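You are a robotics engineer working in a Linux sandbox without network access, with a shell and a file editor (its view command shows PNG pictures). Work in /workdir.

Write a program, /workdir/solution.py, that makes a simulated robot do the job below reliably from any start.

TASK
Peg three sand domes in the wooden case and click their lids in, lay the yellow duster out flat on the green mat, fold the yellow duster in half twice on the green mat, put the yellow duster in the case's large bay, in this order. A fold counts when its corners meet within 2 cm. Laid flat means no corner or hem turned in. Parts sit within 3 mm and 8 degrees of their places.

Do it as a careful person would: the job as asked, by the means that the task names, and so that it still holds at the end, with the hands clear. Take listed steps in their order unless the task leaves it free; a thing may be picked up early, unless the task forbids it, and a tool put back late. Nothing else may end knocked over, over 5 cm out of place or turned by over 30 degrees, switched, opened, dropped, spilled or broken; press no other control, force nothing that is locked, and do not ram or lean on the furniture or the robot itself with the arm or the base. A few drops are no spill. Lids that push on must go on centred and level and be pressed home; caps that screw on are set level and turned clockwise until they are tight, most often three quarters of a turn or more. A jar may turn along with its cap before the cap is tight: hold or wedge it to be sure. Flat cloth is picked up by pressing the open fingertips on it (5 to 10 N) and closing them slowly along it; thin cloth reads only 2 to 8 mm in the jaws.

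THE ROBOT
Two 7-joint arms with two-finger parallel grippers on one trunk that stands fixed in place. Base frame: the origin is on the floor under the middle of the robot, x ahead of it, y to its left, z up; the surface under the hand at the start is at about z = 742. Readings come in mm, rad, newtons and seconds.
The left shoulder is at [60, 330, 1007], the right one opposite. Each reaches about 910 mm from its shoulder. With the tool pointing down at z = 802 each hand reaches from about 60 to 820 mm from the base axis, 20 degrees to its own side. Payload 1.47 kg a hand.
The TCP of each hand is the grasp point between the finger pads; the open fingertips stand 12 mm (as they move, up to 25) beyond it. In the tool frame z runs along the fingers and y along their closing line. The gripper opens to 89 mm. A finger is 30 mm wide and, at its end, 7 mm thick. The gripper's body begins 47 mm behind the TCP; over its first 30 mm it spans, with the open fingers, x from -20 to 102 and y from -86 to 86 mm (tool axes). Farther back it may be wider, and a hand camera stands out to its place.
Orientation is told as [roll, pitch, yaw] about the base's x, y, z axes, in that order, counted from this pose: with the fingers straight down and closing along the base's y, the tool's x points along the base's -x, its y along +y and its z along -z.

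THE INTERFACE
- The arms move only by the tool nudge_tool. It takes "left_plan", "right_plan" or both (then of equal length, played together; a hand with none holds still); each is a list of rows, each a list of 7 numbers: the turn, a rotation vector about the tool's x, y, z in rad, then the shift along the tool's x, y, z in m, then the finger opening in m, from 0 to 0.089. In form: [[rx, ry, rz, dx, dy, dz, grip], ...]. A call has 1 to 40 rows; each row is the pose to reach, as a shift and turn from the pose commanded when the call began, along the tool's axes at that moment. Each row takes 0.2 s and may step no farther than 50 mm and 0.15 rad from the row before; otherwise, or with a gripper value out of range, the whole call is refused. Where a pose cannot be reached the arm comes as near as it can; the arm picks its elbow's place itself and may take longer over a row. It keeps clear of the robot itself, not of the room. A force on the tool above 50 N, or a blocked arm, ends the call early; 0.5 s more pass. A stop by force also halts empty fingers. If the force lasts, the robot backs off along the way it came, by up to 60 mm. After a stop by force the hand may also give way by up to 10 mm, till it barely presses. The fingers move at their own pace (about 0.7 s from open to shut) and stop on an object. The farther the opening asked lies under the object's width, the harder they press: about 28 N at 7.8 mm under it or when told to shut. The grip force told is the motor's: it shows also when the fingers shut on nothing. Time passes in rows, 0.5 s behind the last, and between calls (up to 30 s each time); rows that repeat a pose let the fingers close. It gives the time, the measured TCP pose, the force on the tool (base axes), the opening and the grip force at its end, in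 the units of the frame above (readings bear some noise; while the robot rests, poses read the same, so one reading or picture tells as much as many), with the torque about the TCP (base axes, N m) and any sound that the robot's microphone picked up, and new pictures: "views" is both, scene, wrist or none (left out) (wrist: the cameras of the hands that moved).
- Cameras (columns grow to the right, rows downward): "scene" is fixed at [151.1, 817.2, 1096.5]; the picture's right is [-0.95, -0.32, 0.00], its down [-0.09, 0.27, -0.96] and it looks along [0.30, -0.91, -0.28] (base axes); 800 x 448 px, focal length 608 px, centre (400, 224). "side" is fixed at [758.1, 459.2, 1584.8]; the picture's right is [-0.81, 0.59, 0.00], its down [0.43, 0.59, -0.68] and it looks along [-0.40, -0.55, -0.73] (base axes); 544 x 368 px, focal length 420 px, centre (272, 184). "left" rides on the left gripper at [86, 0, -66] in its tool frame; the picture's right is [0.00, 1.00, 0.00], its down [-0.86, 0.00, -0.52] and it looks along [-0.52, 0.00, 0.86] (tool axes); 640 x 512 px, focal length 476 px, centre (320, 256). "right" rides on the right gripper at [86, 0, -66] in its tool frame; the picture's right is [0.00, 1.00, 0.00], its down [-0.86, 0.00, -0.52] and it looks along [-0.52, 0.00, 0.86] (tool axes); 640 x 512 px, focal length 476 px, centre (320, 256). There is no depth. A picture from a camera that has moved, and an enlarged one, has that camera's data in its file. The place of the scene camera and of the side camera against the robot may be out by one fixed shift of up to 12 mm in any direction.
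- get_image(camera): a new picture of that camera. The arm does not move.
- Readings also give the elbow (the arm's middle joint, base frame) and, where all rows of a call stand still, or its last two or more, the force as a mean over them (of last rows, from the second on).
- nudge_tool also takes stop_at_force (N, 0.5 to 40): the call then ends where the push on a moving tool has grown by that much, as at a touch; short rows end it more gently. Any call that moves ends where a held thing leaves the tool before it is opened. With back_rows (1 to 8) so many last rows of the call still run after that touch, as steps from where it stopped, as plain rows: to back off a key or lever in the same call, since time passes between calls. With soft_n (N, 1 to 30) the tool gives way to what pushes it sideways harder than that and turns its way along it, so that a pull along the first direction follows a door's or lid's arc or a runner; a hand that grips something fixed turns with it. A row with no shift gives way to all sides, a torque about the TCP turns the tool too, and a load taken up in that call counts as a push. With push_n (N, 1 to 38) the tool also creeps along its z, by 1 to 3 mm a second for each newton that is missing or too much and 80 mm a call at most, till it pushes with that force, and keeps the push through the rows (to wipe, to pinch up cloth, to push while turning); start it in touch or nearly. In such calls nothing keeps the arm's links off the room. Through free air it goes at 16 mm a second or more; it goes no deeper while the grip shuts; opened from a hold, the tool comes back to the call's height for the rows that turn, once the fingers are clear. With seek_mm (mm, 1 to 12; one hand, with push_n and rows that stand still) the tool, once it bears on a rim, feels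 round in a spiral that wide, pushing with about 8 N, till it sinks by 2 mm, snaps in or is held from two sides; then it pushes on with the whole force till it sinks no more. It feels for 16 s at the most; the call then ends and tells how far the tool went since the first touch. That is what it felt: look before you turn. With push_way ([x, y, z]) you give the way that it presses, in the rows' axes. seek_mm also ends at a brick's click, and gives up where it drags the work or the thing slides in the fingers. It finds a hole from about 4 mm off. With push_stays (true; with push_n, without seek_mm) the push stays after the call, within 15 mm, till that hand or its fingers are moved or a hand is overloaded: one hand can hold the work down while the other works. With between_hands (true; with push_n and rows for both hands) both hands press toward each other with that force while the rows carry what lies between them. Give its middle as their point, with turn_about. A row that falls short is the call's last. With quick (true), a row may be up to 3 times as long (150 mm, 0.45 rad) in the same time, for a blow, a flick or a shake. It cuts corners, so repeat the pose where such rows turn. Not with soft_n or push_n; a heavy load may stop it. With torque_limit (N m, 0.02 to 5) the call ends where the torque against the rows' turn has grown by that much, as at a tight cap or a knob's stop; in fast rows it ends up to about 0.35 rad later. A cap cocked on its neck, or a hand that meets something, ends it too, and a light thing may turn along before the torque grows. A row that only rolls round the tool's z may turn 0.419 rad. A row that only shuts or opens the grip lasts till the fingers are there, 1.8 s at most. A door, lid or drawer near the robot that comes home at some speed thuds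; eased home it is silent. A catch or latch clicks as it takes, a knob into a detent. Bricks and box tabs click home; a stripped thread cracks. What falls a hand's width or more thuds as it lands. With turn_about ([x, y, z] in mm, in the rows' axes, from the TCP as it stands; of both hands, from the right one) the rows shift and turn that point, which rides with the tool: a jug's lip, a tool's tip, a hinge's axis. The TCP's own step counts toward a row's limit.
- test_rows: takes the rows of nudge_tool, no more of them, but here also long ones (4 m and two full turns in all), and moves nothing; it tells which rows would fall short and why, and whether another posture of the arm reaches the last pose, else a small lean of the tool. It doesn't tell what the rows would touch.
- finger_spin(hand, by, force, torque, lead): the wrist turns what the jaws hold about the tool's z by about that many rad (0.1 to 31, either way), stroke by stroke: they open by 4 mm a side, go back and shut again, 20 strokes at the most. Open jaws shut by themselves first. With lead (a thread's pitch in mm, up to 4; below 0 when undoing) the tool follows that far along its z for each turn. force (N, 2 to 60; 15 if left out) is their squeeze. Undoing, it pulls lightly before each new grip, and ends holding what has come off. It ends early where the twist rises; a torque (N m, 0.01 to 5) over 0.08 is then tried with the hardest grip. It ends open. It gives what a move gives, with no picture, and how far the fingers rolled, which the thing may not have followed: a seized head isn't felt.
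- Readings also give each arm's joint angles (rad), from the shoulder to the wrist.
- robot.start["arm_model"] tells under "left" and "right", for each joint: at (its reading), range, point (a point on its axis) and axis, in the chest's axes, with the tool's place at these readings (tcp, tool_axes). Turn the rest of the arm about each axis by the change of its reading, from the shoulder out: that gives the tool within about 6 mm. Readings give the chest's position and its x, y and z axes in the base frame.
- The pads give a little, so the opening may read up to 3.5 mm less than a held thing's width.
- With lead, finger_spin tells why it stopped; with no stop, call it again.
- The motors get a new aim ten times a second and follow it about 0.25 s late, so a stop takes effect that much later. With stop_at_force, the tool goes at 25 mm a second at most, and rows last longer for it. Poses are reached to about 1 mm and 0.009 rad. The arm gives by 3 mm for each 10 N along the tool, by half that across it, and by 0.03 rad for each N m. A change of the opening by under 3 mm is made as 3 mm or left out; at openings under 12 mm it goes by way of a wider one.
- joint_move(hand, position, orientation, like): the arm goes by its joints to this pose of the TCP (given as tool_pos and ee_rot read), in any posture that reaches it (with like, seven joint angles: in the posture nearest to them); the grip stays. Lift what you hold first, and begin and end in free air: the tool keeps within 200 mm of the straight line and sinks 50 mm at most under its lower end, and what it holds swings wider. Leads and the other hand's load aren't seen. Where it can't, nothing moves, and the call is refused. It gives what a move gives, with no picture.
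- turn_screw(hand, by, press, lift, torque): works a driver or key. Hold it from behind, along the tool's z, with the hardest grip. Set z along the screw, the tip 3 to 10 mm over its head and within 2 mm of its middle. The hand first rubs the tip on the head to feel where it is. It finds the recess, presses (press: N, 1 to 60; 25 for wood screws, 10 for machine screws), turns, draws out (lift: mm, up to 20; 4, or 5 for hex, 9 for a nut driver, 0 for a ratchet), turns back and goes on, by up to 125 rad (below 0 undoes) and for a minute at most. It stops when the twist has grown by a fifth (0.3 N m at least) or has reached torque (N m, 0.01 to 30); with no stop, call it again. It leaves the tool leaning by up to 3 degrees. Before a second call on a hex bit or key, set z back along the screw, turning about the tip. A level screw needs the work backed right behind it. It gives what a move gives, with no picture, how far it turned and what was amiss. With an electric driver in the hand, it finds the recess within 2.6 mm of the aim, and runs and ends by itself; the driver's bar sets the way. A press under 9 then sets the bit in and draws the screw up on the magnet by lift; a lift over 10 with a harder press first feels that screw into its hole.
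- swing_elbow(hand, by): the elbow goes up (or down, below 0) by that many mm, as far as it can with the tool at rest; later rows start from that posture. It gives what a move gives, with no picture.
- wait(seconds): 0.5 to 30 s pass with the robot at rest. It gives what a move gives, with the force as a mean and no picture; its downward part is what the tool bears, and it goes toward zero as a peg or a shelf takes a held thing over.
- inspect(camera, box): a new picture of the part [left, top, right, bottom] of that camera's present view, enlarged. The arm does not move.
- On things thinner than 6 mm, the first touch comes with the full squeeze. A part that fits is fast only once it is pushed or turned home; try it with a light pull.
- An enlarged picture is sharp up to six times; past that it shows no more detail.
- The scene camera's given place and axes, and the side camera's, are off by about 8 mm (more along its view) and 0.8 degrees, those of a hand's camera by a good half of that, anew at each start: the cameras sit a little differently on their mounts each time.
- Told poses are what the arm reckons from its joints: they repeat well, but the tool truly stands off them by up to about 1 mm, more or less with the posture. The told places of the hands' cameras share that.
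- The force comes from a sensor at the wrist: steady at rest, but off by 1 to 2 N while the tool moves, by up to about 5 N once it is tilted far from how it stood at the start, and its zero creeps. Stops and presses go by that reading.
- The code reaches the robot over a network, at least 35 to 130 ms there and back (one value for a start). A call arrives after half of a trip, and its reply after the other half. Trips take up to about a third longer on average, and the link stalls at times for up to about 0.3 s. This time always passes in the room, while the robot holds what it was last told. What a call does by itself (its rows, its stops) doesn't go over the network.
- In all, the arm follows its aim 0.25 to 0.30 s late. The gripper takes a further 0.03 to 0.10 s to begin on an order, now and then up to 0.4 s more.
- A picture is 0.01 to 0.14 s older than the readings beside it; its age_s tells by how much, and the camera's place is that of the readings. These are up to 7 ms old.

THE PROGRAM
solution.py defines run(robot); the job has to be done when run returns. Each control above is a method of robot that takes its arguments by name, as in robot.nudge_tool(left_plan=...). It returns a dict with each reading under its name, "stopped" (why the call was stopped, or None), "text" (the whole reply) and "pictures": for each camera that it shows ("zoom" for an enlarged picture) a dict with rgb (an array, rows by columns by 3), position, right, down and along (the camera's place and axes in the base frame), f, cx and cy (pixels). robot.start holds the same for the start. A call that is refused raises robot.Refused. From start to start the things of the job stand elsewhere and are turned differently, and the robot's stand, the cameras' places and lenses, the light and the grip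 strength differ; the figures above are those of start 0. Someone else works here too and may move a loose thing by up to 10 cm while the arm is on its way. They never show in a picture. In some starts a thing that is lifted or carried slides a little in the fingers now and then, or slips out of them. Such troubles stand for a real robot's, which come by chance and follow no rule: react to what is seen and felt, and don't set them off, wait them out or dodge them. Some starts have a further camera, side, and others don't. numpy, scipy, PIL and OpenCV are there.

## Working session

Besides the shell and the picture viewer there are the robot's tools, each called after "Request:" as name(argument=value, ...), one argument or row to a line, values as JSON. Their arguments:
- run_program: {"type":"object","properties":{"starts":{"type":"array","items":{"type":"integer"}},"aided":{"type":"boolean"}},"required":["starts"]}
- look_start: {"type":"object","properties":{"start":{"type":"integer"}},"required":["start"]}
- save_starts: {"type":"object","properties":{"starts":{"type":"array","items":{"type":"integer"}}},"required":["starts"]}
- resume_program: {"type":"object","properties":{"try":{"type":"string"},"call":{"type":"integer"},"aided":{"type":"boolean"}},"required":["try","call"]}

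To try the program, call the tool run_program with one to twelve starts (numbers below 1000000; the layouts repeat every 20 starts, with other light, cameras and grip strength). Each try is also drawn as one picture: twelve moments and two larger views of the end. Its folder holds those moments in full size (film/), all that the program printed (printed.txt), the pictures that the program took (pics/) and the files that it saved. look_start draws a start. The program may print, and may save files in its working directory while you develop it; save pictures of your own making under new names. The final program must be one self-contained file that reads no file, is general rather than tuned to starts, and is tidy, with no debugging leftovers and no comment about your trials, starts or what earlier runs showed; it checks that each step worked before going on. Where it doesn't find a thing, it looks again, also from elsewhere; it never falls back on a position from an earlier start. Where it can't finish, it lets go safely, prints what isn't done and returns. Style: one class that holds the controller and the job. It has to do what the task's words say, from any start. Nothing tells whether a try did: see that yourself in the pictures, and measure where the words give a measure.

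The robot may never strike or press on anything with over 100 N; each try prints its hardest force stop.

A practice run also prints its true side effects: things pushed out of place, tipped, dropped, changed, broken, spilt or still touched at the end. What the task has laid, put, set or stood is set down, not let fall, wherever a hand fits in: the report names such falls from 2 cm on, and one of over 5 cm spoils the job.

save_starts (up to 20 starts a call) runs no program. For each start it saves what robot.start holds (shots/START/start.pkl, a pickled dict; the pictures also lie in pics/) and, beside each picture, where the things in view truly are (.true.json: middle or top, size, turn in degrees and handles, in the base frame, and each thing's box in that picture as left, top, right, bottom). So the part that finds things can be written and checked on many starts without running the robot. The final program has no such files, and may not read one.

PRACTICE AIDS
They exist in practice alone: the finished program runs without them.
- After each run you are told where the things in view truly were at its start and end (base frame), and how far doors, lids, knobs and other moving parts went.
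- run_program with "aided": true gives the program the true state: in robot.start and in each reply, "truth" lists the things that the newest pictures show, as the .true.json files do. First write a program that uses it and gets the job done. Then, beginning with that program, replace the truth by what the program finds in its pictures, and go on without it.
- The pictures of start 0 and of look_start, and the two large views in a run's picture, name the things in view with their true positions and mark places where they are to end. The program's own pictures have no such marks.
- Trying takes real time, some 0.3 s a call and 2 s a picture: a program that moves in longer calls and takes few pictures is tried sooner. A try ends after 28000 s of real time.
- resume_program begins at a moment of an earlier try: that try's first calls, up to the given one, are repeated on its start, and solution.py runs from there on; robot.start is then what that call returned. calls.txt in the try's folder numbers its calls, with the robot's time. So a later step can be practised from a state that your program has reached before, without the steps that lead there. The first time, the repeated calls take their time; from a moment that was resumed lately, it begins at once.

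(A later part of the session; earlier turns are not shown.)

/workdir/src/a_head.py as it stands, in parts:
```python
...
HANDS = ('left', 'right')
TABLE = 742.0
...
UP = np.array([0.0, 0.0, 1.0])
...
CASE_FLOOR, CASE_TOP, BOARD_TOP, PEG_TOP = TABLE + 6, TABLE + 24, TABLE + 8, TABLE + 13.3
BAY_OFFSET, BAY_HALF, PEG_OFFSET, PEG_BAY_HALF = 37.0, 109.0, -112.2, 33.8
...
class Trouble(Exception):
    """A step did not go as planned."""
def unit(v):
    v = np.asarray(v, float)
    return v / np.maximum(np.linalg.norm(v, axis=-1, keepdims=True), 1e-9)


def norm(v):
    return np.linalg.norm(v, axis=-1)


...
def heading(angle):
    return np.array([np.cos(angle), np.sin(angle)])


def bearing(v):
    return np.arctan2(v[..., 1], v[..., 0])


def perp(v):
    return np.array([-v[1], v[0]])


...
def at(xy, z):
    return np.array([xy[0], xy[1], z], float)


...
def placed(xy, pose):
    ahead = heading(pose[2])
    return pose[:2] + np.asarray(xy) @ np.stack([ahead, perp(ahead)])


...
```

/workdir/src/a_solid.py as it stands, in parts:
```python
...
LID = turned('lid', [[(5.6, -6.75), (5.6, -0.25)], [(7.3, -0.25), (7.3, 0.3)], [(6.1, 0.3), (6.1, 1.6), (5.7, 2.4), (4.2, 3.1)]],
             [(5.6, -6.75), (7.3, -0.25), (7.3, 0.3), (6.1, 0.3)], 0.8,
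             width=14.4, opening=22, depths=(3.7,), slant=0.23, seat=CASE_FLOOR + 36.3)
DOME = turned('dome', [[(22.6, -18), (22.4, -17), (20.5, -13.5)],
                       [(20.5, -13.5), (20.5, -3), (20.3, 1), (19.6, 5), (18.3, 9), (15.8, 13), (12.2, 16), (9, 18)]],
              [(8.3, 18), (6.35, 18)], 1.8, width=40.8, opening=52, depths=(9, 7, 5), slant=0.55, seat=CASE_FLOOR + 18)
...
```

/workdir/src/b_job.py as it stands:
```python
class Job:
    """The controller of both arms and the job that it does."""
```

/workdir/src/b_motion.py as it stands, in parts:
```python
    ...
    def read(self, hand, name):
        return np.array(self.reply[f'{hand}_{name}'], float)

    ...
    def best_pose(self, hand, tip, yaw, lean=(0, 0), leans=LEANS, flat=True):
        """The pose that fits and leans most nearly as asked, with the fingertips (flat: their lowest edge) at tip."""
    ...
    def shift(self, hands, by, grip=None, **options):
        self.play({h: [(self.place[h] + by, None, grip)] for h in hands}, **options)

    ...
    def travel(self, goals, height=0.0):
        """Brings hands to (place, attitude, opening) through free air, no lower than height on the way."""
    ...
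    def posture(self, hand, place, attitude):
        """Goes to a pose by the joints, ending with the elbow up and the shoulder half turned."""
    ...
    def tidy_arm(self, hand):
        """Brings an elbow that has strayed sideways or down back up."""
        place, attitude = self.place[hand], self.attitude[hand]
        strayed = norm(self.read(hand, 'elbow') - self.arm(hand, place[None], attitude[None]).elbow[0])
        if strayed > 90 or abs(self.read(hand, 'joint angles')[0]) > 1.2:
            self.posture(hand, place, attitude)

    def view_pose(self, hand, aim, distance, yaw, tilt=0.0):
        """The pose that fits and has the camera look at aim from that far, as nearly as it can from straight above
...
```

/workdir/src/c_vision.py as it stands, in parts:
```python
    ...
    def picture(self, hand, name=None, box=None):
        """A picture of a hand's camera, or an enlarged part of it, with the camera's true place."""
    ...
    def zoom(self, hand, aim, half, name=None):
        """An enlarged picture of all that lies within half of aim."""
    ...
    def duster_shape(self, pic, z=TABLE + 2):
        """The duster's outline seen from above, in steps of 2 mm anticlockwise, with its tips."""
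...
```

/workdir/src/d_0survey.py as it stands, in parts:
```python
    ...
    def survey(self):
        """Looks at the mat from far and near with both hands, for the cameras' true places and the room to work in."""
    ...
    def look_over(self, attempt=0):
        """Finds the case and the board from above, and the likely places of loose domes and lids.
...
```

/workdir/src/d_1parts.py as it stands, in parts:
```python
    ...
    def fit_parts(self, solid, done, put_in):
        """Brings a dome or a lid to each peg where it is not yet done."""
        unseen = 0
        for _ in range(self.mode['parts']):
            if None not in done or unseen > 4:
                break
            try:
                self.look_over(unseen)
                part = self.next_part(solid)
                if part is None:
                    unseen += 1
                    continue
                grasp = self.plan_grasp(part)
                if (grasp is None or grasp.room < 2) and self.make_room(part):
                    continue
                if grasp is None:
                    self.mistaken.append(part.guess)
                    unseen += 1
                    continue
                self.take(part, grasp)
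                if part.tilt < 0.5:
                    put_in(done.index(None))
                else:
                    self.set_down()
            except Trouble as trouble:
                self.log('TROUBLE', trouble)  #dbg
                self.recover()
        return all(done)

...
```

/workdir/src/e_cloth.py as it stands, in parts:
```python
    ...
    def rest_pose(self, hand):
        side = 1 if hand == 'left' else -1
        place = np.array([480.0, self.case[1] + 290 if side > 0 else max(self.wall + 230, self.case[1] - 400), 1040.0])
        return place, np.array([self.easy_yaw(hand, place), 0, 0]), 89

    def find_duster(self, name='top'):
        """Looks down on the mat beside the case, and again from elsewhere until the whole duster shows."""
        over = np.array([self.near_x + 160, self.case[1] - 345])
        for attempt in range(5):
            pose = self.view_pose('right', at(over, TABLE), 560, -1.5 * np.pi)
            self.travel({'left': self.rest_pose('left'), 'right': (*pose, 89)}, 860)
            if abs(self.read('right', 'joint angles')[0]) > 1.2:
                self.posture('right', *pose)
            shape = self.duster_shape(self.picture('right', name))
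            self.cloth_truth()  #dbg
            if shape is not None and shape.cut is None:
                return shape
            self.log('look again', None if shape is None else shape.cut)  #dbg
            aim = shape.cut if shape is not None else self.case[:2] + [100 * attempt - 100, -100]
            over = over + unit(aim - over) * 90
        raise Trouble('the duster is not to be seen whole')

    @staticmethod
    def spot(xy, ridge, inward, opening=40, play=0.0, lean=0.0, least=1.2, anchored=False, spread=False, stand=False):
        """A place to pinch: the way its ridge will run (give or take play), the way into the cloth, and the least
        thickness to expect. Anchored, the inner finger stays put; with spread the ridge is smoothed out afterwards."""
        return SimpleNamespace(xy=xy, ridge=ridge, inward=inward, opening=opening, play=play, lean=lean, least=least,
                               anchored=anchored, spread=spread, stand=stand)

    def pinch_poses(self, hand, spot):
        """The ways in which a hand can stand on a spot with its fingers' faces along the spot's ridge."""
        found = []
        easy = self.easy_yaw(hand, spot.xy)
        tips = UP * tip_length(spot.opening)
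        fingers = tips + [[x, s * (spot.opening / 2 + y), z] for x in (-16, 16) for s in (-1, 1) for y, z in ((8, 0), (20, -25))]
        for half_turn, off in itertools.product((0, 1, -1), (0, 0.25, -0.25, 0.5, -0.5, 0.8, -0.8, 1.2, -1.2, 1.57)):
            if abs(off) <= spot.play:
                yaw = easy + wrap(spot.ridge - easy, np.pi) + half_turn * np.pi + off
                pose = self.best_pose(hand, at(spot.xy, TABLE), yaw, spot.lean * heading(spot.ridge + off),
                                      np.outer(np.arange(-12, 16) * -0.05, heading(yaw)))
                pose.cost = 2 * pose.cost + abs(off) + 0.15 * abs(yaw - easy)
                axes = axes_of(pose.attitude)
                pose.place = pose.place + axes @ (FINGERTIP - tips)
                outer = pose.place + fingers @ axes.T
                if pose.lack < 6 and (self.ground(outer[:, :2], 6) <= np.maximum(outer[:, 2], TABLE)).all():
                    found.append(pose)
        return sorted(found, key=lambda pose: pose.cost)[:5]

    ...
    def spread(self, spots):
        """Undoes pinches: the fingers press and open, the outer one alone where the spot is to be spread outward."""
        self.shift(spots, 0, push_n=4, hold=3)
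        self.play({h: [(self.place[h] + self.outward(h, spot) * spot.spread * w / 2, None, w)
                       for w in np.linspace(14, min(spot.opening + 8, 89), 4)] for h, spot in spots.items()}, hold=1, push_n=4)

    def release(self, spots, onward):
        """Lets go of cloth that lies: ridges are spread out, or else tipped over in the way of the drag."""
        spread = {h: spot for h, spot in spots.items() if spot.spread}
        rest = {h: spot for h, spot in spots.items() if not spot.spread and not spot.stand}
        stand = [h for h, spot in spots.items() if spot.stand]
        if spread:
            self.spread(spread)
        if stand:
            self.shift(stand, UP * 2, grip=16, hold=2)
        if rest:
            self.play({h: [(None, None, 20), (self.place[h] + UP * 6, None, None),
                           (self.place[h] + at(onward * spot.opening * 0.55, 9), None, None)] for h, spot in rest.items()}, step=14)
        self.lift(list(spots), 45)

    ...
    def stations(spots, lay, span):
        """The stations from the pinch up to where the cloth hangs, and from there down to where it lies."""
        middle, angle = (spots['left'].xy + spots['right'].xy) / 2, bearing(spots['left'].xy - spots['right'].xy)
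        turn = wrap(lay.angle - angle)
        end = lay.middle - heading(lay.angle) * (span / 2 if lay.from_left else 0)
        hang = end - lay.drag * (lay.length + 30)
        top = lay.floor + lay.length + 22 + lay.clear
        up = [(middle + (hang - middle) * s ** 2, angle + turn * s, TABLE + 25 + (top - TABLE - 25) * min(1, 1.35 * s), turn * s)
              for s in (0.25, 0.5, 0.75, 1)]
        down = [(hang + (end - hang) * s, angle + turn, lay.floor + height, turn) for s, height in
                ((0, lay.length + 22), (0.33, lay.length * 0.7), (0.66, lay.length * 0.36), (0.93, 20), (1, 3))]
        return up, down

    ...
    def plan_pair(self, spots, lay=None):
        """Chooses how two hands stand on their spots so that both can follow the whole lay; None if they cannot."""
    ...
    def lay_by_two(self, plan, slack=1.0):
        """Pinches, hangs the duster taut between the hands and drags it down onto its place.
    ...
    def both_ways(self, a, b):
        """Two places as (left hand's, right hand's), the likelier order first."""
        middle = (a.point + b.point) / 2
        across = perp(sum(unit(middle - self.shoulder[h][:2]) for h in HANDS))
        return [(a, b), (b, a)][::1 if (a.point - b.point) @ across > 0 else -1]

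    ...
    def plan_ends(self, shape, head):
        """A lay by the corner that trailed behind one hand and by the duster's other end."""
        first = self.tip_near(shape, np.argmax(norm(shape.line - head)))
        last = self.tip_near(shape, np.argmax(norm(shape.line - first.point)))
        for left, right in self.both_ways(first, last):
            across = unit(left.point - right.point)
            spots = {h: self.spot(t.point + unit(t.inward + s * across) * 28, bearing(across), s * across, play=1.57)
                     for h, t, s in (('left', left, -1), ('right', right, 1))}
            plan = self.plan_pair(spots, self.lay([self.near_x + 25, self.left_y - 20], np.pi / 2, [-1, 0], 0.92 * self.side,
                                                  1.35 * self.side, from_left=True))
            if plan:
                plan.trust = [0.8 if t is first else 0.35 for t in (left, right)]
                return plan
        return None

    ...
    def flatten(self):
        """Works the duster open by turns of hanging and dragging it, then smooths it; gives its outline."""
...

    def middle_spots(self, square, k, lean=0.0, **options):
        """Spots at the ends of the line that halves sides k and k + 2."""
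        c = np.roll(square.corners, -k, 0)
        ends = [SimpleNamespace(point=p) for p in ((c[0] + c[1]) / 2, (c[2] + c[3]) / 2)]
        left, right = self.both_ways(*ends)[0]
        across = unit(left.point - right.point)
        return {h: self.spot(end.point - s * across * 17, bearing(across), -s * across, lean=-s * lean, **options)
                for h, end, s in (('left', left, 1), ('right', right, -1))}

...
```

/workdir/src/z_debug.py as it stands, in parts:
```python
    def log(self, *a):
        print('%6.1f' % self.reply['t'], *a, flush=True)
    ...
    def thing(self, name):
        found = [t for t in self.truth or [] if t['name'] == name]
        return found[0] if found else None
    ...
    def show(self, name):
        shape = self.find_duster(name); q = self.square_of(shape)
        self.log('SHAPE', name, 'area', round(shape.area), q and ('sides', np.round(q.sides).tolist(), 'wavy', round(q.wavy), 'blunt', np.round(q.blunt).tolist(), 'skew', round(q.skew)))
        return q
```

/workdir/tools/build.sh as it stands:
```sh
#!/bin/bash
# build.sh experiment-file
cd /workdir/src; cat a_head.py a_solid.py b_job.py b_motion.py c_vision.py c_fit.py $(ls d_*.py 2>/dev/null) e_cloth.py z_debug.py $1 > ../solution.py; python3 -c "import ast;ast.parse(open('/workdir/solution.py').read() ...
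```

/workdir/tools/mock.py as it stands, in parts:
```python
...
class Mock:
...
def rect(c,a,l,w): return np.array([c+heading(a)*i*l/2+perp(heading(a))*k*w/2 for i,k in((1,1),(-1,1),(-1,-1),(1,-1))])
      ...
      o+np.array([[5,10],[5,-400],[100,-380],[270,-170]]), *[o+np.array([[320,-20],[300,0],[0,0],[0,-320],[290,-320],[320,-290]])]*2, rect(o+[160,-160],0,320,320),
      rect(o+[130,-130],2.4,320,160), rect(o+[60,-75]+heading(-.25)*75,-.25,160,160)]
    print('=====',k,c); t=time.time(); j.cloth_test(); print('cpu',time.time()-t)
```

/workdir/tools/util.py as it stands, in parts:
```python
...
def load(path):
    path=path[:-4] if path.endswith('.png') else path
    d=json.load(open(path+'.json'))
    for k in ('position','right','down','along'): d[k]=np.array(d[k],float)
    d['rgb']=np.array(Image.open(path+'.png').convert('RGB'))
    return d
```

```bash
cd /workdir && cat src/x_fold.py src/x_cloth.py; cat tools/seq.py; python3 - <<'E'
import pickle,json
for k in range(20):
    s=pickle.load(open(f'/workdir/shots/{k}/start.pkl','rb')); T=json.load(open(f'/workdir/shots/{k}/pics/000_scene.true.json'))['things']
    g=lambda n:[t for t in T if t['name']==n]
    print(k,s['left_tool_pos'],s['right_tool_pos'],g('wooden case')[0]['centre'][:2],g('yellow duster')[0]['centre'] if g('yellow duster') else None, 'side' in s['pictures'])
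print(json.dumps(g('yellow duster')[0]))
E
```

```text
    def cloth_test(self):
        self.setup()
        self.mode = dict(film=False, stow=30)
        strip = self.show('fold1')
        ends, drag = self.second_fold(strip)
        for h in HANDS: self.picture(h, 'released')
        self.cloth_truth()
        self.show('fold2')
        across = unit(ends[0] - ends[1])
        spots = {h: self.spot(end, bearing(across), -drag, 30, lean=-0.15 * s, least=3.0) for h, end, s in zip(HANDS, ends, (1, -1))}
        plan = self.plan_pair(spots)
        self.travel({h: (*self.free_pose(h, p.place + UP * 45, p.attitude), 30) for h, p in plan.poses.items()}, 850)
        for h in HANDS: self.picture(h, 'again')
        self.picture('scene', 'again')


def run(robot):
    import traceback, io, contextlib
    job = Job(robot)
    with open('log.txt', 'w') as f, contextlib.redirect_stdout(f):
        try:
            job.cloth_test()
        except Exception:
            print(traceback.format_exc())
    print('real %.0f' % (time.time() - job.t0))

    def cloth_test(self):
        c = self.setup()
        self.mode = dict(film=False, rounds=10, open=70, stow=64, spread=True)
        self.log(self.mode)
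        self.posture('left', *self.rest_pose('left')[:2])
        self.posture('right', *self.view_pose('right', at([self.near_x + 160, c[1] - 345], TABLE), 560, -1.5 * np.pi))
        square = self.flatten()
        if square is None: return self.log('NOT FLAT')
        self.log('FLAT'); self.side = square.sides.mean()
        self.fold_test(square)


def run(robot):
    import traceback, io, contextlib
    job = Job(robot)
    with open('log.txt', 'w') as f, contextlib.redirect_stdout(f):
        try:
            job.cloth_test()
        except Exception:
            print(traceback.format_exc())
    print('real %.0f' % (time.time() - job.t0))
import sys,glob,json,re; sys.path[:0]=['/workdir','/workdir/tools']
from solution import *; from util import load; from montage import montage
def ortho(pic,centre,S,size):
    n=int(size*S); k=(np.arange(n)-n/2)/S
    g=np.stack(np.meshgrid(centre[1]-k, centre[0]-k),-1)
    P=np.dstack([g[...,1],g[...,0],np.full(g.shape[:2],744.)]); uv=project(pic,P).astype(np.float32)
    to=lambda p:(int(n/2+S*(centre[1]-p[1])),int(n/2+S*(centre[0]-p[0])))
    return cv2.remap(pic['rgb'],uv[...,0],uv[...,1],cv2.INTER_LINEAR),to
def rounds(d):
    L=[json.loads(l) for l in open(d+'/track.txt')]; out=[]
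    for f in sorted(glob.glob(d+'/p*_right.png')):
        j=json.load(open(f[:-3]+'json')); out.append(dict(f=f,t=j.get('t'),truth=[x for x in j.get('truth') or [] if x['name']=='yellow duster'],pin=[],tag=''))
    k=-1
    for l in open(d+'/log.txt'):
        w=l.split()
        if len(w)<2: continue
        if w[1]=='PIC' or (out[0]['t'] is None and w[1] in('ROUND','look')): k+=1
        if w[1]=='ROUND': out[k]['tag']=w[3]
        if w[1]=='DO': out[k]['tag']+='>'+' '.join(w[2:])[:18]
        if w[1] in('press','shut') and k>=0:
            for m in re.finditer(r'([lr]) (\[[^\]]*\]) o(\[[^\]]*\]) F(\[[^\]]*\]) w([0-9.]+) ff([0-9.]+)',l):
                if w[1]=='press': out[k]['pin'].append(dict(h=m[1],p=np.array(eval(m[2])),o=np.array(eval(m[3])),g=float(m[5]),w=0))
                else: [q for q in out[k]['pin'] if q['h']==m[1]][-1]['w']=float(m[5])
    return out
def draw(r,px,size=480):
    pic=load(r['f']); m=Job.duster_mask(Job.__new__(Job),pic)
    if m is None: c=on_plane(pic,np.array([320,256.]),744)
    else:
        q=on_plane(pic,np.argwhere(m)[::20,::-1],744); c=(q.min(0)+q.max(0))/2
    im,to=ortho(pic,c,px/size,size)
    for t in r['truth']:
        for i,p in enumerate(t['own_corners']):
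            cv2.circle(im,to(p),2,(0,0,255),-1); cv2.putText(im,'ABCD'[i],(to(p)[0]+3,to(p)[1]-3),0,0.45,(255,255,255),1)
    for e in r['pin']:
        R=axes_of(e['o']); tip=e['p']+R@FINGERTIP
        for s in(1,-1): cv2.line(im,*[to(tip+R[:,0]*a+R[:,1]*s*(e['g']/2+3)) for a in(15,-15)],(255,0,0),2)
        cv2.putText(im,'%.1f'%e['w'],(to(tip)[0]-10,to(tip)[1]+28),0,0.4,(255,120,120),1)
    return Image.fromarray(im)
if __name__=='__main__':
  n=int(sys.argv[1]); ims=[];labs=[]
  for d in sys.argv[2:]:
    d,_,sl=d.partition(':'); R=rounds(d)
    if sl: R=R[slice(*[int(x) if x else None for x in sl.split(':')])]
    for i in range(-(-len(R)//n)*n):
        if i<len(R):
            r=R[i]; ims.append(draw(r,min(1900//n,480))); labs.append('%s %s %s %s'%(d.split('start')[1],r['f'].split('/')[-1][:3],r['tag'],[t['lies_open'] for t in r['truth']]))
        else: ims.append(Image.new('RGB',ims[-1].size)); labs.append('')
  montage(ims,'/workdir/tmp/a.png',n,ims[0].size[0],labs)
0 [510.7, 104.1, 1014.7] [390.8, -248.9, 1088.7] [390.0, 50.0] [467.0, -279.0, 761.0] True
1 [456.5, 75.3, 1025.1] [416.7, -201.3, 1064.3] [390.0, 50.0] [547.0, -329.0, 764.0] True
2 [397.1, 237.6, 1072.8] [436.1, -153.6, 1003.6] [390.0, 150.0] [512.0, -210.0, 762.0] True
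3 [414.9, 204.8, 1088.9] [452.4, -99.3, 1004.2] [390.0, 150.0] [509.0, -168.0, 767.0] True
4 [541.1, 88.7, 995.6] [408.1, -216.6, 1047.9] [390.0, 50.0] [535.0, -333.0, 761.0] True
5 [429.7, 172.2, 1058.8] [368.3, -133.5, 1073.3] [490.0, 150.0] [568.0, -235.0, 763.0] True
6 [446.7, 121.5, 1035.8] [380.1, -263.6, 1089.3] [440.0, 0.0] [587.0, -358.0, 763.0] True
7 [433.2, 162.9, 1070.0] [490.1, -226.7, 1003.0] [440.0, 100.0] [572.0, -232.0, 767.0] True
8 [404.2, 225.4, 1029.5] [435.9, -155.9, 1049.6] [490.0, 150.0] [593.0, -212.0, 764.0] True
9 [423.8, 185.6, 1078.0] [362.4, -148.9, 1082.7] [390.0, 150.0] [525.0, -189.0, 764.0] True
10 [467.2, 261.6, 1038.5] [377.4, -104.5, 1075.9] [490.0, 150.0] [649.0, -226.0, 763.0] True
11 [429.0, 317.9, 1012.8] [450.4, -105.9, 986.5] [540.0, 200.0] [601.0, -155.0, 763.0] True
12 [416.2, 202.7, 1040.8] [446.3, -121.8, 992.1] [390.0, 150.0] [449.0, -225.0, 766.0] True
13 [446.7, 121.0, 1047.8] [401.3, -229.5, 1049.8] [490.0, 50.0] [544.0, -340.0, 763.0] True
14 [302.2, 649.0, 1000.4] [451.1, -107.1, 1043.6] [440.0, 200.0] [510.0, -151.0, 764.0] True
15 [408.8, 216.0, 1028.8] [446.5, -122.4, 998.4] [540.0, 200.0] [564.0, -160.0, 766.0] True
16 [563.4, 313.4, 1009.9] [434.9, -158.6, 1010.5] [490.0, 150.0] [577.0, -243.0, 763.0] True
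17 [384.8, 72.3, 1053.1] [582.8, -322.8, 979.6] [490.0, 50.0] [635.0, -268.0, 762.0] True
18 [432.1, 313.8, 1014.4] [372.3, -120.8, 1082.0] [540.0, 200.0] [659.0, -152.0, 763.0] True
19 [371.2, 124.6, 1086.8] [439.3, -302.9, 994.4] [390.0, 50.0] [475.0, -291.0, 766.0] True
{"name": "yellow duster", "centre": [475.0, -291.0, 766.0], "corners": [[366.0, -314.0, 756.0], [591.0, -336.0, 752.0], [569.0, -274.0, 751.0], [433.0, -235.0, 774.0]], "top_z": 802.0, "own_corners": [[445.0, -295.0, 743.0], [360.0, -302.0, 761.0], [527.0, -279.0, 771.0], [586.0, -325.0, 743.0]], "lies_open": 0.19, "box": [224, 204, 334, 260]}
```

```bash
cd /workdir && python3 - <<'E'
def sub(path, old, new, count=1):
    s=open(path).read(); assert old in s, (path, old[:60]); open(path,'w').write(s.replace(old,new,count))
sub('src/d_1parts.py','grasp.room < 2)','grasp.room < 2.5)')
p='src/e_cloth.py'
sub(p,"""            if abs(self.read('right', 'joint angles')[0]) > 1.2:
                self.posture('right', *pose)
            shape = self.duster_shape(self.picture('right', name))""","""            for h in HANDS:
                self.tidy_arm(h)
            shape = self.duster_shape(self.picture('right', name))""")
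sub(p,"""lean=0.0, least=1.2, anchored=False, spread=False, stand=False):
        \"\"\"A place to pinch: the way its ridge will run (give or take play), the way into the cloth, and the least
        thickness to expect. Anchored, the inner finger stays put; with spread the ridge is smoothed out afterwards.\"\"\"
        return SimpleNamespace(xy=xy, ridge=ridge, inward=inward, opening=opening, play=play, lean=lean, least=least,
                               anchored=anchored, spread=spread, stand=stand)""","""lean=0.0, cant=0.0, least=1.2, anchored=False, spread=False):
        \"\"\"A place to pinch: the way its ridge will run (give or take play), the way into the cloth, the hand's lean
        along the ridge and into the cloth, and the least thickness to expect. Anchored, the inner finger stays put;
        with spread the ridge is smoothed out afterwards.\"\"\"
        return SimpleNamespace(xy=xy, ridge=ridge, inward=inward, opening=opening, play=play, lean=lean, cant=cant,
                               least=least, anchored=anchored, spread=spread)""")
sub(p,"""                pose = self.best_pose(hand, at(spot.xy, TABLE), yaw, spot.lean * heading(spot.ridge + off),
                                      np.outer(np.arange(-12, 16) * -0.05, heading(yaw)))""","""                cant = spot.cant * spot.inward
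                pose = self.best_pose(hand, at(spot.xy, TABLE), yaw, cant + spot.lean * heading(spot.ridge + off),
                                      cant + np.outer(np.arange(-12, 16) * -0.05, heading(yaw)))""")
sub(p,"""        rest = {h: spot for h, spot in spots.items() if not spot.spread and not spot.stand}
        stand = [h for h, spot in spots.items() if spot.stand]
        if spread:
            self.spread(spread)
        if stand:
            self.shift(stand, UP * 2, grip=16, hold=2)
""","""        rest = {h: spot for h, spot in spots.items() if not spot.spread}
        if spread:
            self.spread(spread)
""")
sub(p,"""        hang = end - lay.drag * (lay.length + 30)
        top = lay.floor + lay.length + 22 + lay.clear
        up = [(middle + (hang - middle) * s ** 2, angle + turn * s, TABLE + 25 + (top - TABLE - 25) * min(1, 1.35 * s), turn * s)
              for s in (0.25, 0.5, 0.75, 1)]""","""        hang = end - lay.drag * (lay.length + (10 if lay.clear else 30))
        top = lay.floor + lay.length + 22 + lay.clear
        up = [(middle + (hang - middle) * onward ** 2, angle + turn * onward, TABLE + 25 + (top - TABLE - 25) * rise, turn * onward)
              for onward, rise in (((0, 0.6), (0.2, 1), (0.7, 1), (1, 1)) if lay.clear else ((0.25, 0.34), (0.5, 0.68), (0.75, 1), (1, 1)))]""")
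s=open(p).read()
a=s.index("    def middle_spots")
s=s[:a]+'''    def middle_spots(self, square, k, inset, aside, lean=0.0, **options):
        """Spots near the ends of the line that halves sides k and k + 2, and a little aside of it."""
        c = np.roll(square.corners, -k, 0)
        ends = [SimpleNamespace(point=p) for p in ((c[0] + c[1]) / 2, (c[2] + c[3]) / 2)]
        left, right = self.both_ways(*ends)[0]
        across = unit(left.point - right.point)
        return {h: self.spot(end.point - s * across * inset + aside * perp(across), bearing(across), -s * across, lean=-s * lean, **options)
                for h, end, s in (('left', left, 1), ('right', right, -1))}

    def first_fold(self, square):
        """Lays the halved duster aslant, so that its short middle line lies across both arms' reach."""
        plans = []
        for x, angle, k in itertools.product((0, 40), (2.3, 2.5, 2.8), (0, 1)):
            along, drag = heading(angle), -perp(heading(angle))
            width, length = square.sides[k::2].mean() / 2, square.sides[1 - k::2].mean()
            reach = (length * abs(along) + width * abs(drag)) / 2
            centre = np.array([max(self.mat[0] + 20 + reach[0], self.near_x + 110) + x, self.left_y + 40 - reach[1]])
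            strip = SimpleNamespace(corners=np.array([centre + (a * along * length + b * drag * width) / 2
                                                      for a, b in ((1, 1), (1, -1), (-1, -1), (-1, 1))]))
            after = self.plan_second_fold(strip)
            plan = self.plan_pair(self.middle_spots(square, k, 19, self.mode['b1']), self.lay(centre + drag * (width / 2 - 20), angle, drag, width))
            if plan and after:
                plans.append((plan.cost + after.cost, plan))
        if not plans:
            raise Trouble('the first fold is out of reach')
        plan = min(plans, key=lambda p: p[0])[1]
        self.lay_by_two(plan)
        return plan.lay

    def plan_second_fold(self, strip):
        c = strip.corners
        spots = self.middle_spots(strip, int(norm(c[2] - c[1]) > norm(c[1] - c[0])), self.mode['inset'], -self.mode['b2'], 0.15, least=3.0)
        middle = np.array([self.near_x + 70, self.left_y - 75])
        return self.plan_pair(spots, self.lay(middle, np.pi / 2 - 0.25, -heading(-0.25), self.side / 2 - 10, floor=TABLE + 3, lean=0.15))

    def second_fold(self, strip):
        plan = self.plan_second_fold(strip)
        if plan is None:
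            raise Trouble('the second fold is out of reach')
        self.lay_by_two(plan)
        return plan.lay

    def stow(self, square, way):
        """Scoops up the last fold, which faces this way, at both ends, and drags the duster down into the bay."""
        k = int(np.argmax((square.corners + np.roll(square.corners, -1, 0)) @ way))
        corners = np.roll(square.corners, -k, 0)
        inward = perp(unit(corners[1] - corners[0]))
        left, right = self.both_ways(*(SimpleNamespace(point=p) for p in corners[:2]))[0]
        across = unit(left.point - right.point)
        opening = self.mode['stow']
        spots = {h: self.spot(end.point - s * across * 26 + inward * (opening / 2 - self.mode['out']), bearing(across), inward, opening,
                              lean=-0.15 * s, cant=self.mode['cant'], least=3.0, anchored=self.mode['anchored'], spread=True)
                 for h, end, s in (('left', left, 1), ('right', right, -1))}
        plan = self.plan_pair(spots, self.lay(placed([BAY_OFFSET - 52, 0], self.case), self.case[2] + np.pi / 2, -heading(self.case[2]),
                                              self.side / 2 - 25, floor=CASE_FLOOR + 3, lean=0.15, clear=55))
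        if plan is None:
            raise Trouble('the bay is out of reach')
        self.lay_by_two(plan)
'''
open(p,'w').write(s)
E
cat > src/x_full.py <<'E'

    def gaps(self, tag, way):
        d = self.thing('yellow duster')
        if d:
            c = np.array(d['own_corners']); c = np.c_[c[:, :2] @ -way, c[:, :2] @ perp(-way), c[:, 2] - TABLE]
            c[:, :2] -= c[:, :2].mean(0)
            self.log('GAPS', tag, np.round(c).astype(int).tolist(), 'max %.0f' % norm(c[:, None] - c).max())

    def cloth_test(self):
        square = self.flatten()
        if square is None: return self.log('NOT FLAT')
        self.log('FLAT'); self.side = square.sides.mean()
        lay = self.first_fold(square)
        strip = self.show('fold1'); self.gaps('fold1', lay.drag)
        self.mode['film'] = True
        lay = self.second_fold(strip)
        quarter = self.show('fold2'); self.gaps('fold2', lay.drag)
        self.zoom('right', at(quarter.centre, TABLE), 110, 'zoom2')
        self.stow(quarter, lay.drag)
        self.travel({'left': (*self.view_pose('left', at(self.case[:2] + [37, 0], TABLE), 400, -1.5 * np.pi), 89), 'right': self.rest_pose('right')}, 860)
        self.picture('left', 'bay'); self.gaps('bay', np.array([-1, 0]))

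    def test(self):
        D = [[467,-279],[547,-329],[512,-210],[509,-168],[535,-333],[568,-235],[587,-358],[572,-232],[593,-212],[525,-189],[649,-226],[601,-155],[449,-225],[544,-340],[510,-151],[564,-160],[577,-243],[635,-268],[659,-152],[475,-291]]
        k = int(norm(np.array(D) - self.thing('yellow duster')['centre'][:2]).argmin())
        self.mode = dict(parts=12, film=False, rounds=11, b1=4, b2=3, inset=24, stow=40, out=4, cant=0.08, anchored=True)
        self.mode.update({0: dict(stow=30), 3: dict(stow=30), 5: dict(anchored=False), 6: dict(stow=30, anchored=False), 14: dict(stow=22, out=2), 15: dict(stow=22, out=2)}.get(k, {}))
        self.log('LAYOUT', k, self.mode)
        self.survey()
        if k in (2, 13, 17):
            self.log('domes', self.fit_parts(DOME, self.pegged, self.peg_dome))
            if all(self.pegged): self.log('lids', self.fit_parts(LID, self.lidded, self.click_lid))
        else:
            self.look_over()
            self.cloth_test()
        self.travel({h: self.rest_pose(h) for h in HANDS}, 860)


def run(robot):
    import traceback, io, contextlib
    job = Job(robot)
    with open('log.txt', 'w') as f, contextlib.redirect_stdout(f):
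        try:
            job.test()
        except Exception:
            print(traceback.format_exc())
    print('real %.0f' % (time.time() - job.t0), job.pegged, job.lidded)
E
tools/build.sh x_full.py
python3 - <<'E'
s=open('/workdir/tools/mock.py').read()
s=s.replace("t=time.time(); j.cloth_test();","j.case=np.r_[c[:2],0.]; j.mat=j.case[:2]-[191,660]; j.wall=j.mat[1]-30; j.near_x=x0; j.left_y=yl; j.zoom=lambda *a:None; j.gaps=lambda *a:None; j.picture0=j.picture; j.picture=lambda h,*a:None if h=='scene' else j.picture0(h,*a); j.tidy_arm=lambda h:None; j.mode=dict(parts=12, film=False, rounds=11, b1=4, b2=3, inset=24, stow=40, out=4, cant=0.08, anchored=True); j.posture('left',*j.rest_pose('left')[:2]); j.posture('right',*j.rest_pose('right')[:2]); t=time.time(); j.cloth_test();")
open('/workdir/tools/mock.py','w').write(s)
E
python3 tools/mock.py 0 6 14 18 2>&1 | grep -v -E "hem \[|ROUND|SHAPE|DO " | cut -c1-190
```

```text
===== 0 [390.0, 50.0, 754.0]
  23.0 plan cost 0.57 gap 114
  45.1 plan cost 0.53 gap 69
  90.1 FLAT
  90.1 plan cost 0.35 gap 39
 109.1 plan cost 0.72 gap 42
 127.7 plan cost 0.93 gap 30
cpu 5.287881135940552
===== 6 [440.0, 0.0, 754.0]
  23.4 plan cost 0.64 gap 98
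  45.7 plan cost 0.60 gap 55
  90.9 FLAT
  90.9 plan cost 1.11 gap 117
Traceback (most recent call last):
  File "/workdir/tools/mock.py", line 56, in <module>
    print('=====',k,c); j.case=np.r_[c[:2],0.]; j.mat=j.case[:2]-[191,660]; j.wall=j.mat[1]-30; j.near_x=x0; j.left_y=yl; j.zoom=lambda *a:None; j.gaps=lambda *a:None; j.picture0=j.picture; 
                                                                                                                                                                                              
  File "/workdir/solution.py", line 1662, in cloth_test
    lay = self.second_fold(strip)
  File "/workdir/solution.py", line 1590, in second_fold
    raise Trouble('the second fold is out of reach')
solution.Trouble: the second fold is out of reach
```

```bash
cd /workdir && cat > /tmp/f.py <<'E'
import sys; sys.path[:0]=['/workdir','/workdir/tools']
from mock import *
def job(k):
    m=Mock(k); j=Job(m); m.job=j; j.say=j.keep=lambda *a:None; j.watch=lambda:None
    c=j.thing('wooden case')['centre']; j.case=np.r_[c[:2],0.]; j.mat=j.case[:2]-[191,653]; j.wall=j.mat[1]-30; j.near_x=max(j.mat[0]+25,330+0.5*max(0,j.wall+620)); j.left_y=c[1]-170
    j.mode=dict(parts=12, film=False, rounds=11, b1=4, b2=3, inset=24, stow=40, out=4, cant=0.08, anchored=True); return j
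if __name__=='__main__':
  for k in (6,0,18):
    j=job(k); print(k,j.case,j.near_x)
    for dy in (-90,-130,-170):
      print(' y',j.left_y+dy, end=': ')
      for x in (100,140,180):
        print('x%d'%(j.near_x+x),' '.join(('%.1f'%p.cost if p else ' - ') for p in (j.plan_second_fold(SimpleNamespace(corners=rect(np.array([j.near_x+x,j.left_y+dy]),a,330,160))) for a in (2.1,2.3,2.5,2.7,2.9,3.14,3.4))),end=' | ')
      print()
E
python3 /tmp/f.py
```

```text
6 [440.   0.   0.] 330.0
 y -260.0: x430  -  0.9 0.8 0.8 0.8 0.8 0.8 | x470  -   -  0.8 0.8 0.7 0.7 0.8 | x510  -   -   -  1.0 0.8 0.8 0.7 | 
 y -300.0: x430  -   -  0.9 0.8 0.7 0.7 0.7 | x470  -   -   -  1.0 0.8 0.7 0.7 | x510  -   -   -   -  1.1 0.8 0.8 | 
 y -340.0: x430  -   -   -  1.1 0.8 0.7 0.9 | x470  -   -   -  1.9 1.1 0.9 0.8 | x510  -   -   -   -  1.7 1.2 1.0 | 
0 [390.  50.   0.] 330.0
 y -210.0: x430 0.9 0.8 0.7 0.7 0.7 0.7 0.7 | x470 0.9 0.8 0.7 0.7 0.7 0.7 0.7 | x510  -  2.2 0.7 0.7 0.7 0.7 0.7 | 
 y -250.0: x430 1.0 0.8 0.7 0.7 0.7 0.7 0.7 | x470  -   -  0.7 0.7 0.7 0.7 0.7 | x510  -   -   -  0.7 0.7 0.7 0.7 | 
 y -290.0: x430  -   -  0.7 0.7 0.7 0.7 0.7 | x470  -   -   -  0.8 0.7 0.7 0.7 | x510  -   -   -  1.6 0.9 0.7 0.7 | 
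18 [540. 200.   0.] 398.5
 y -60.0: x498  -  1.4 0.7 0.7 0.7 0.7 0.7 | x538  -  0.7 0.7 0.7 0.7 0.7 0.7 | x578  -  0.7 0.7 0.7 0.7 0.7 0.7 | 
 y -100.0: x498  -  0.7 0.7 0.7 0.7 0.7 0.7 | x538  -  0.7 0.7 0.7 0.7 0.7 0.7 | x578  -  0.7 0.7 0.7 0.7 0.7 0.7 | 
 y -140.0: x498  -  0.7 0.7 0.7 0.7 0.7 0.7 | x538  -  0.7 0.7 0.7 0.7 0.7 0.7 | x578  -   -  0.7 0.7 0.7 0.7 0.7 | 
```

```bash
cd /workdir && python3 - <<'E'
def sub(path, old, new, count=1):
    s=open(path).read(); assert old in s, (path, old[:60]); open(path,'w').write(s.replace(old,new,count))
p='src/e_cloth.py'
sub(p,"""            strip = SimpleNamespace(corners=np.array([centre + (a * along * length + b * drag * width) / 2
                                                      for a, b in ((1, 1), (1, -1), (-1, -1), (-1, 1))]))
            after = self.plan_second_fold(strip)
""","""            astray = np.r_[centre + [15, -15], angle - 0.08]
            after = self.plan_second_fold(placed(np.array([[1, 1], [-1, 1], [-1, -1], [1, -1]]) * [length, width] / 2, astray))
""")
sub(p,"""            if plan and after:
                plans.append((plan.cost + after.cost, plan))""","""            if plan:
                plans.append((plan.cost + (after.cost if after else 3 + 3 * (np.pi - angle)), plan))""")
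sub(p,"itertools.product((0, 40), (2.3, 2.5, 2.8), (0, 1))","itertools.product((0, 40), (2.3, 2.5, 2.7, 2.9), (0, 1))")
sub(p,"""    def plan_second_fold(self, strip):
        c = strip.corners
        spots = self.middle_spots(strip, int(norm(c[2] - c[1]) > norm(c[1] - c[0])), self""","""    def plan_second_fold(self, c):
        spots = self.middle_spots(c, int(norm(c[2] - c[1]) > norm(c[1] - c[0])), self""")
sub(p,"plan = self.plan_second_fold(strip)","plan = self.plan_second_fold(strip.corners)")
sub(p,"def middle_spots(self, square, k,","def middle_spots(self, corners, k,")
sub(p,"""        c = np.roll(square.corners, -k, 0)
        ends = [SimpleNamespace(point=p) for p in ((c[0]""","""        c = np.roll(corners, -k, 0)
        ends = [SimpleNamespace(point=p) for p in ((c[0]""")
sub(p,"self.middle_spots(square, k, 19","self.middle_spots(square.corners, k, 19")
sub(p,"""        self.lay_by_two(plan)
        return plan.lay

    def plan_second""","""        self.log('first fold', np.round(plan.lay.middle), plan.lay.angle, np.round(sorted(p[0] for p in plans)[:3], 2))  #dbg
        self.lay_by_two(plan)
        return plan.lay

    def plan_second""")
sub('tools/mock.py',"rect(o+[130,-130],2.4,320,160)","rect(o+[130,-130],2.8,320,160)")
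E
tools/build.sh x_full.py; python3 tools/mock.py 0 6 10 14 18 2>&1 | grep -v -E "hem \[|ROUND|SHAPE|DO " | cut -c1-190
```

```text
===== 0 [390.0, 50.0, 754.0]
  23.0 plan cost 0.57 gap 114
  45.1 plan cost 0.53 gap 69
  90.1 FLAT
  90.1 first fold [ 476. -192.] 2.5 [1.51 1.9  1.96]
  90.1 plan cost 0.78 gap 11
 109.1 plan cost 0.72 gap 42
 127.7 plan cost 0.93 gap 30
cpu 6.245521068572998
===== 6 [440.0, 0.0, 754.0]
  23.4 plan cost 0.64 gap 98
  45.7 plan cost 0.60 gap 55
  90.9 FLAT
  90.9 first fold [ 475. -217.] 2.7 [2.29 5.63 5.84]
  90.9 plan cost 1.42 gap 114
 111.9 plan cost 0.76 gap 42
 130.5 plan cost 0.92 gap 30
cpu 4.611932992935181
===== 10 [490.0, 150.0, 754.0]
  23.4 plan cost 0.60 gap 140
  45.5 plan cost 0.53 gap 89
  90.7 FLAT
  90.7 first fold [565. -67.] 2.7 [1.1  1.1  1.11]
  90.7 plan cost 0.40 gap 28
 112.5 plan cost 0.70 gap 43
 131.1 plan cost 0.84 gap 34
cpu 5.178034067153931
===== 14 [440.0, 200.0, 754.0]
  23.0 plan cost 0.64 gap 147
  45.1 plan cost 0.56 gap 94
  90.1 FLAT
  90.1 first fold [571. -17.] 2.7 [1.1 1.1 1.1]
  90.1 plan cost 0.40 gap 42
 111.9 plan cost 0.70 gap 42
 130.5 plan cost 0.72 gap 39
cpu 5.411276817321777
===== 18 [540.0, 200.0, 754.0]
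  23.4 plan cost 0.64 gap 147
  45.5 plan cost 0.56 gap 94
  90.5 FLAT
  90.5 first fold [574. -17.] 2.7 [1.1  1.1  1.11]
  90.5 plan cost 0.40 gap 42
 112.3 plan cost 0.70 gap 42
 130.9 plan cost 0.78 gap 39
cpu 5.898176431655884
```

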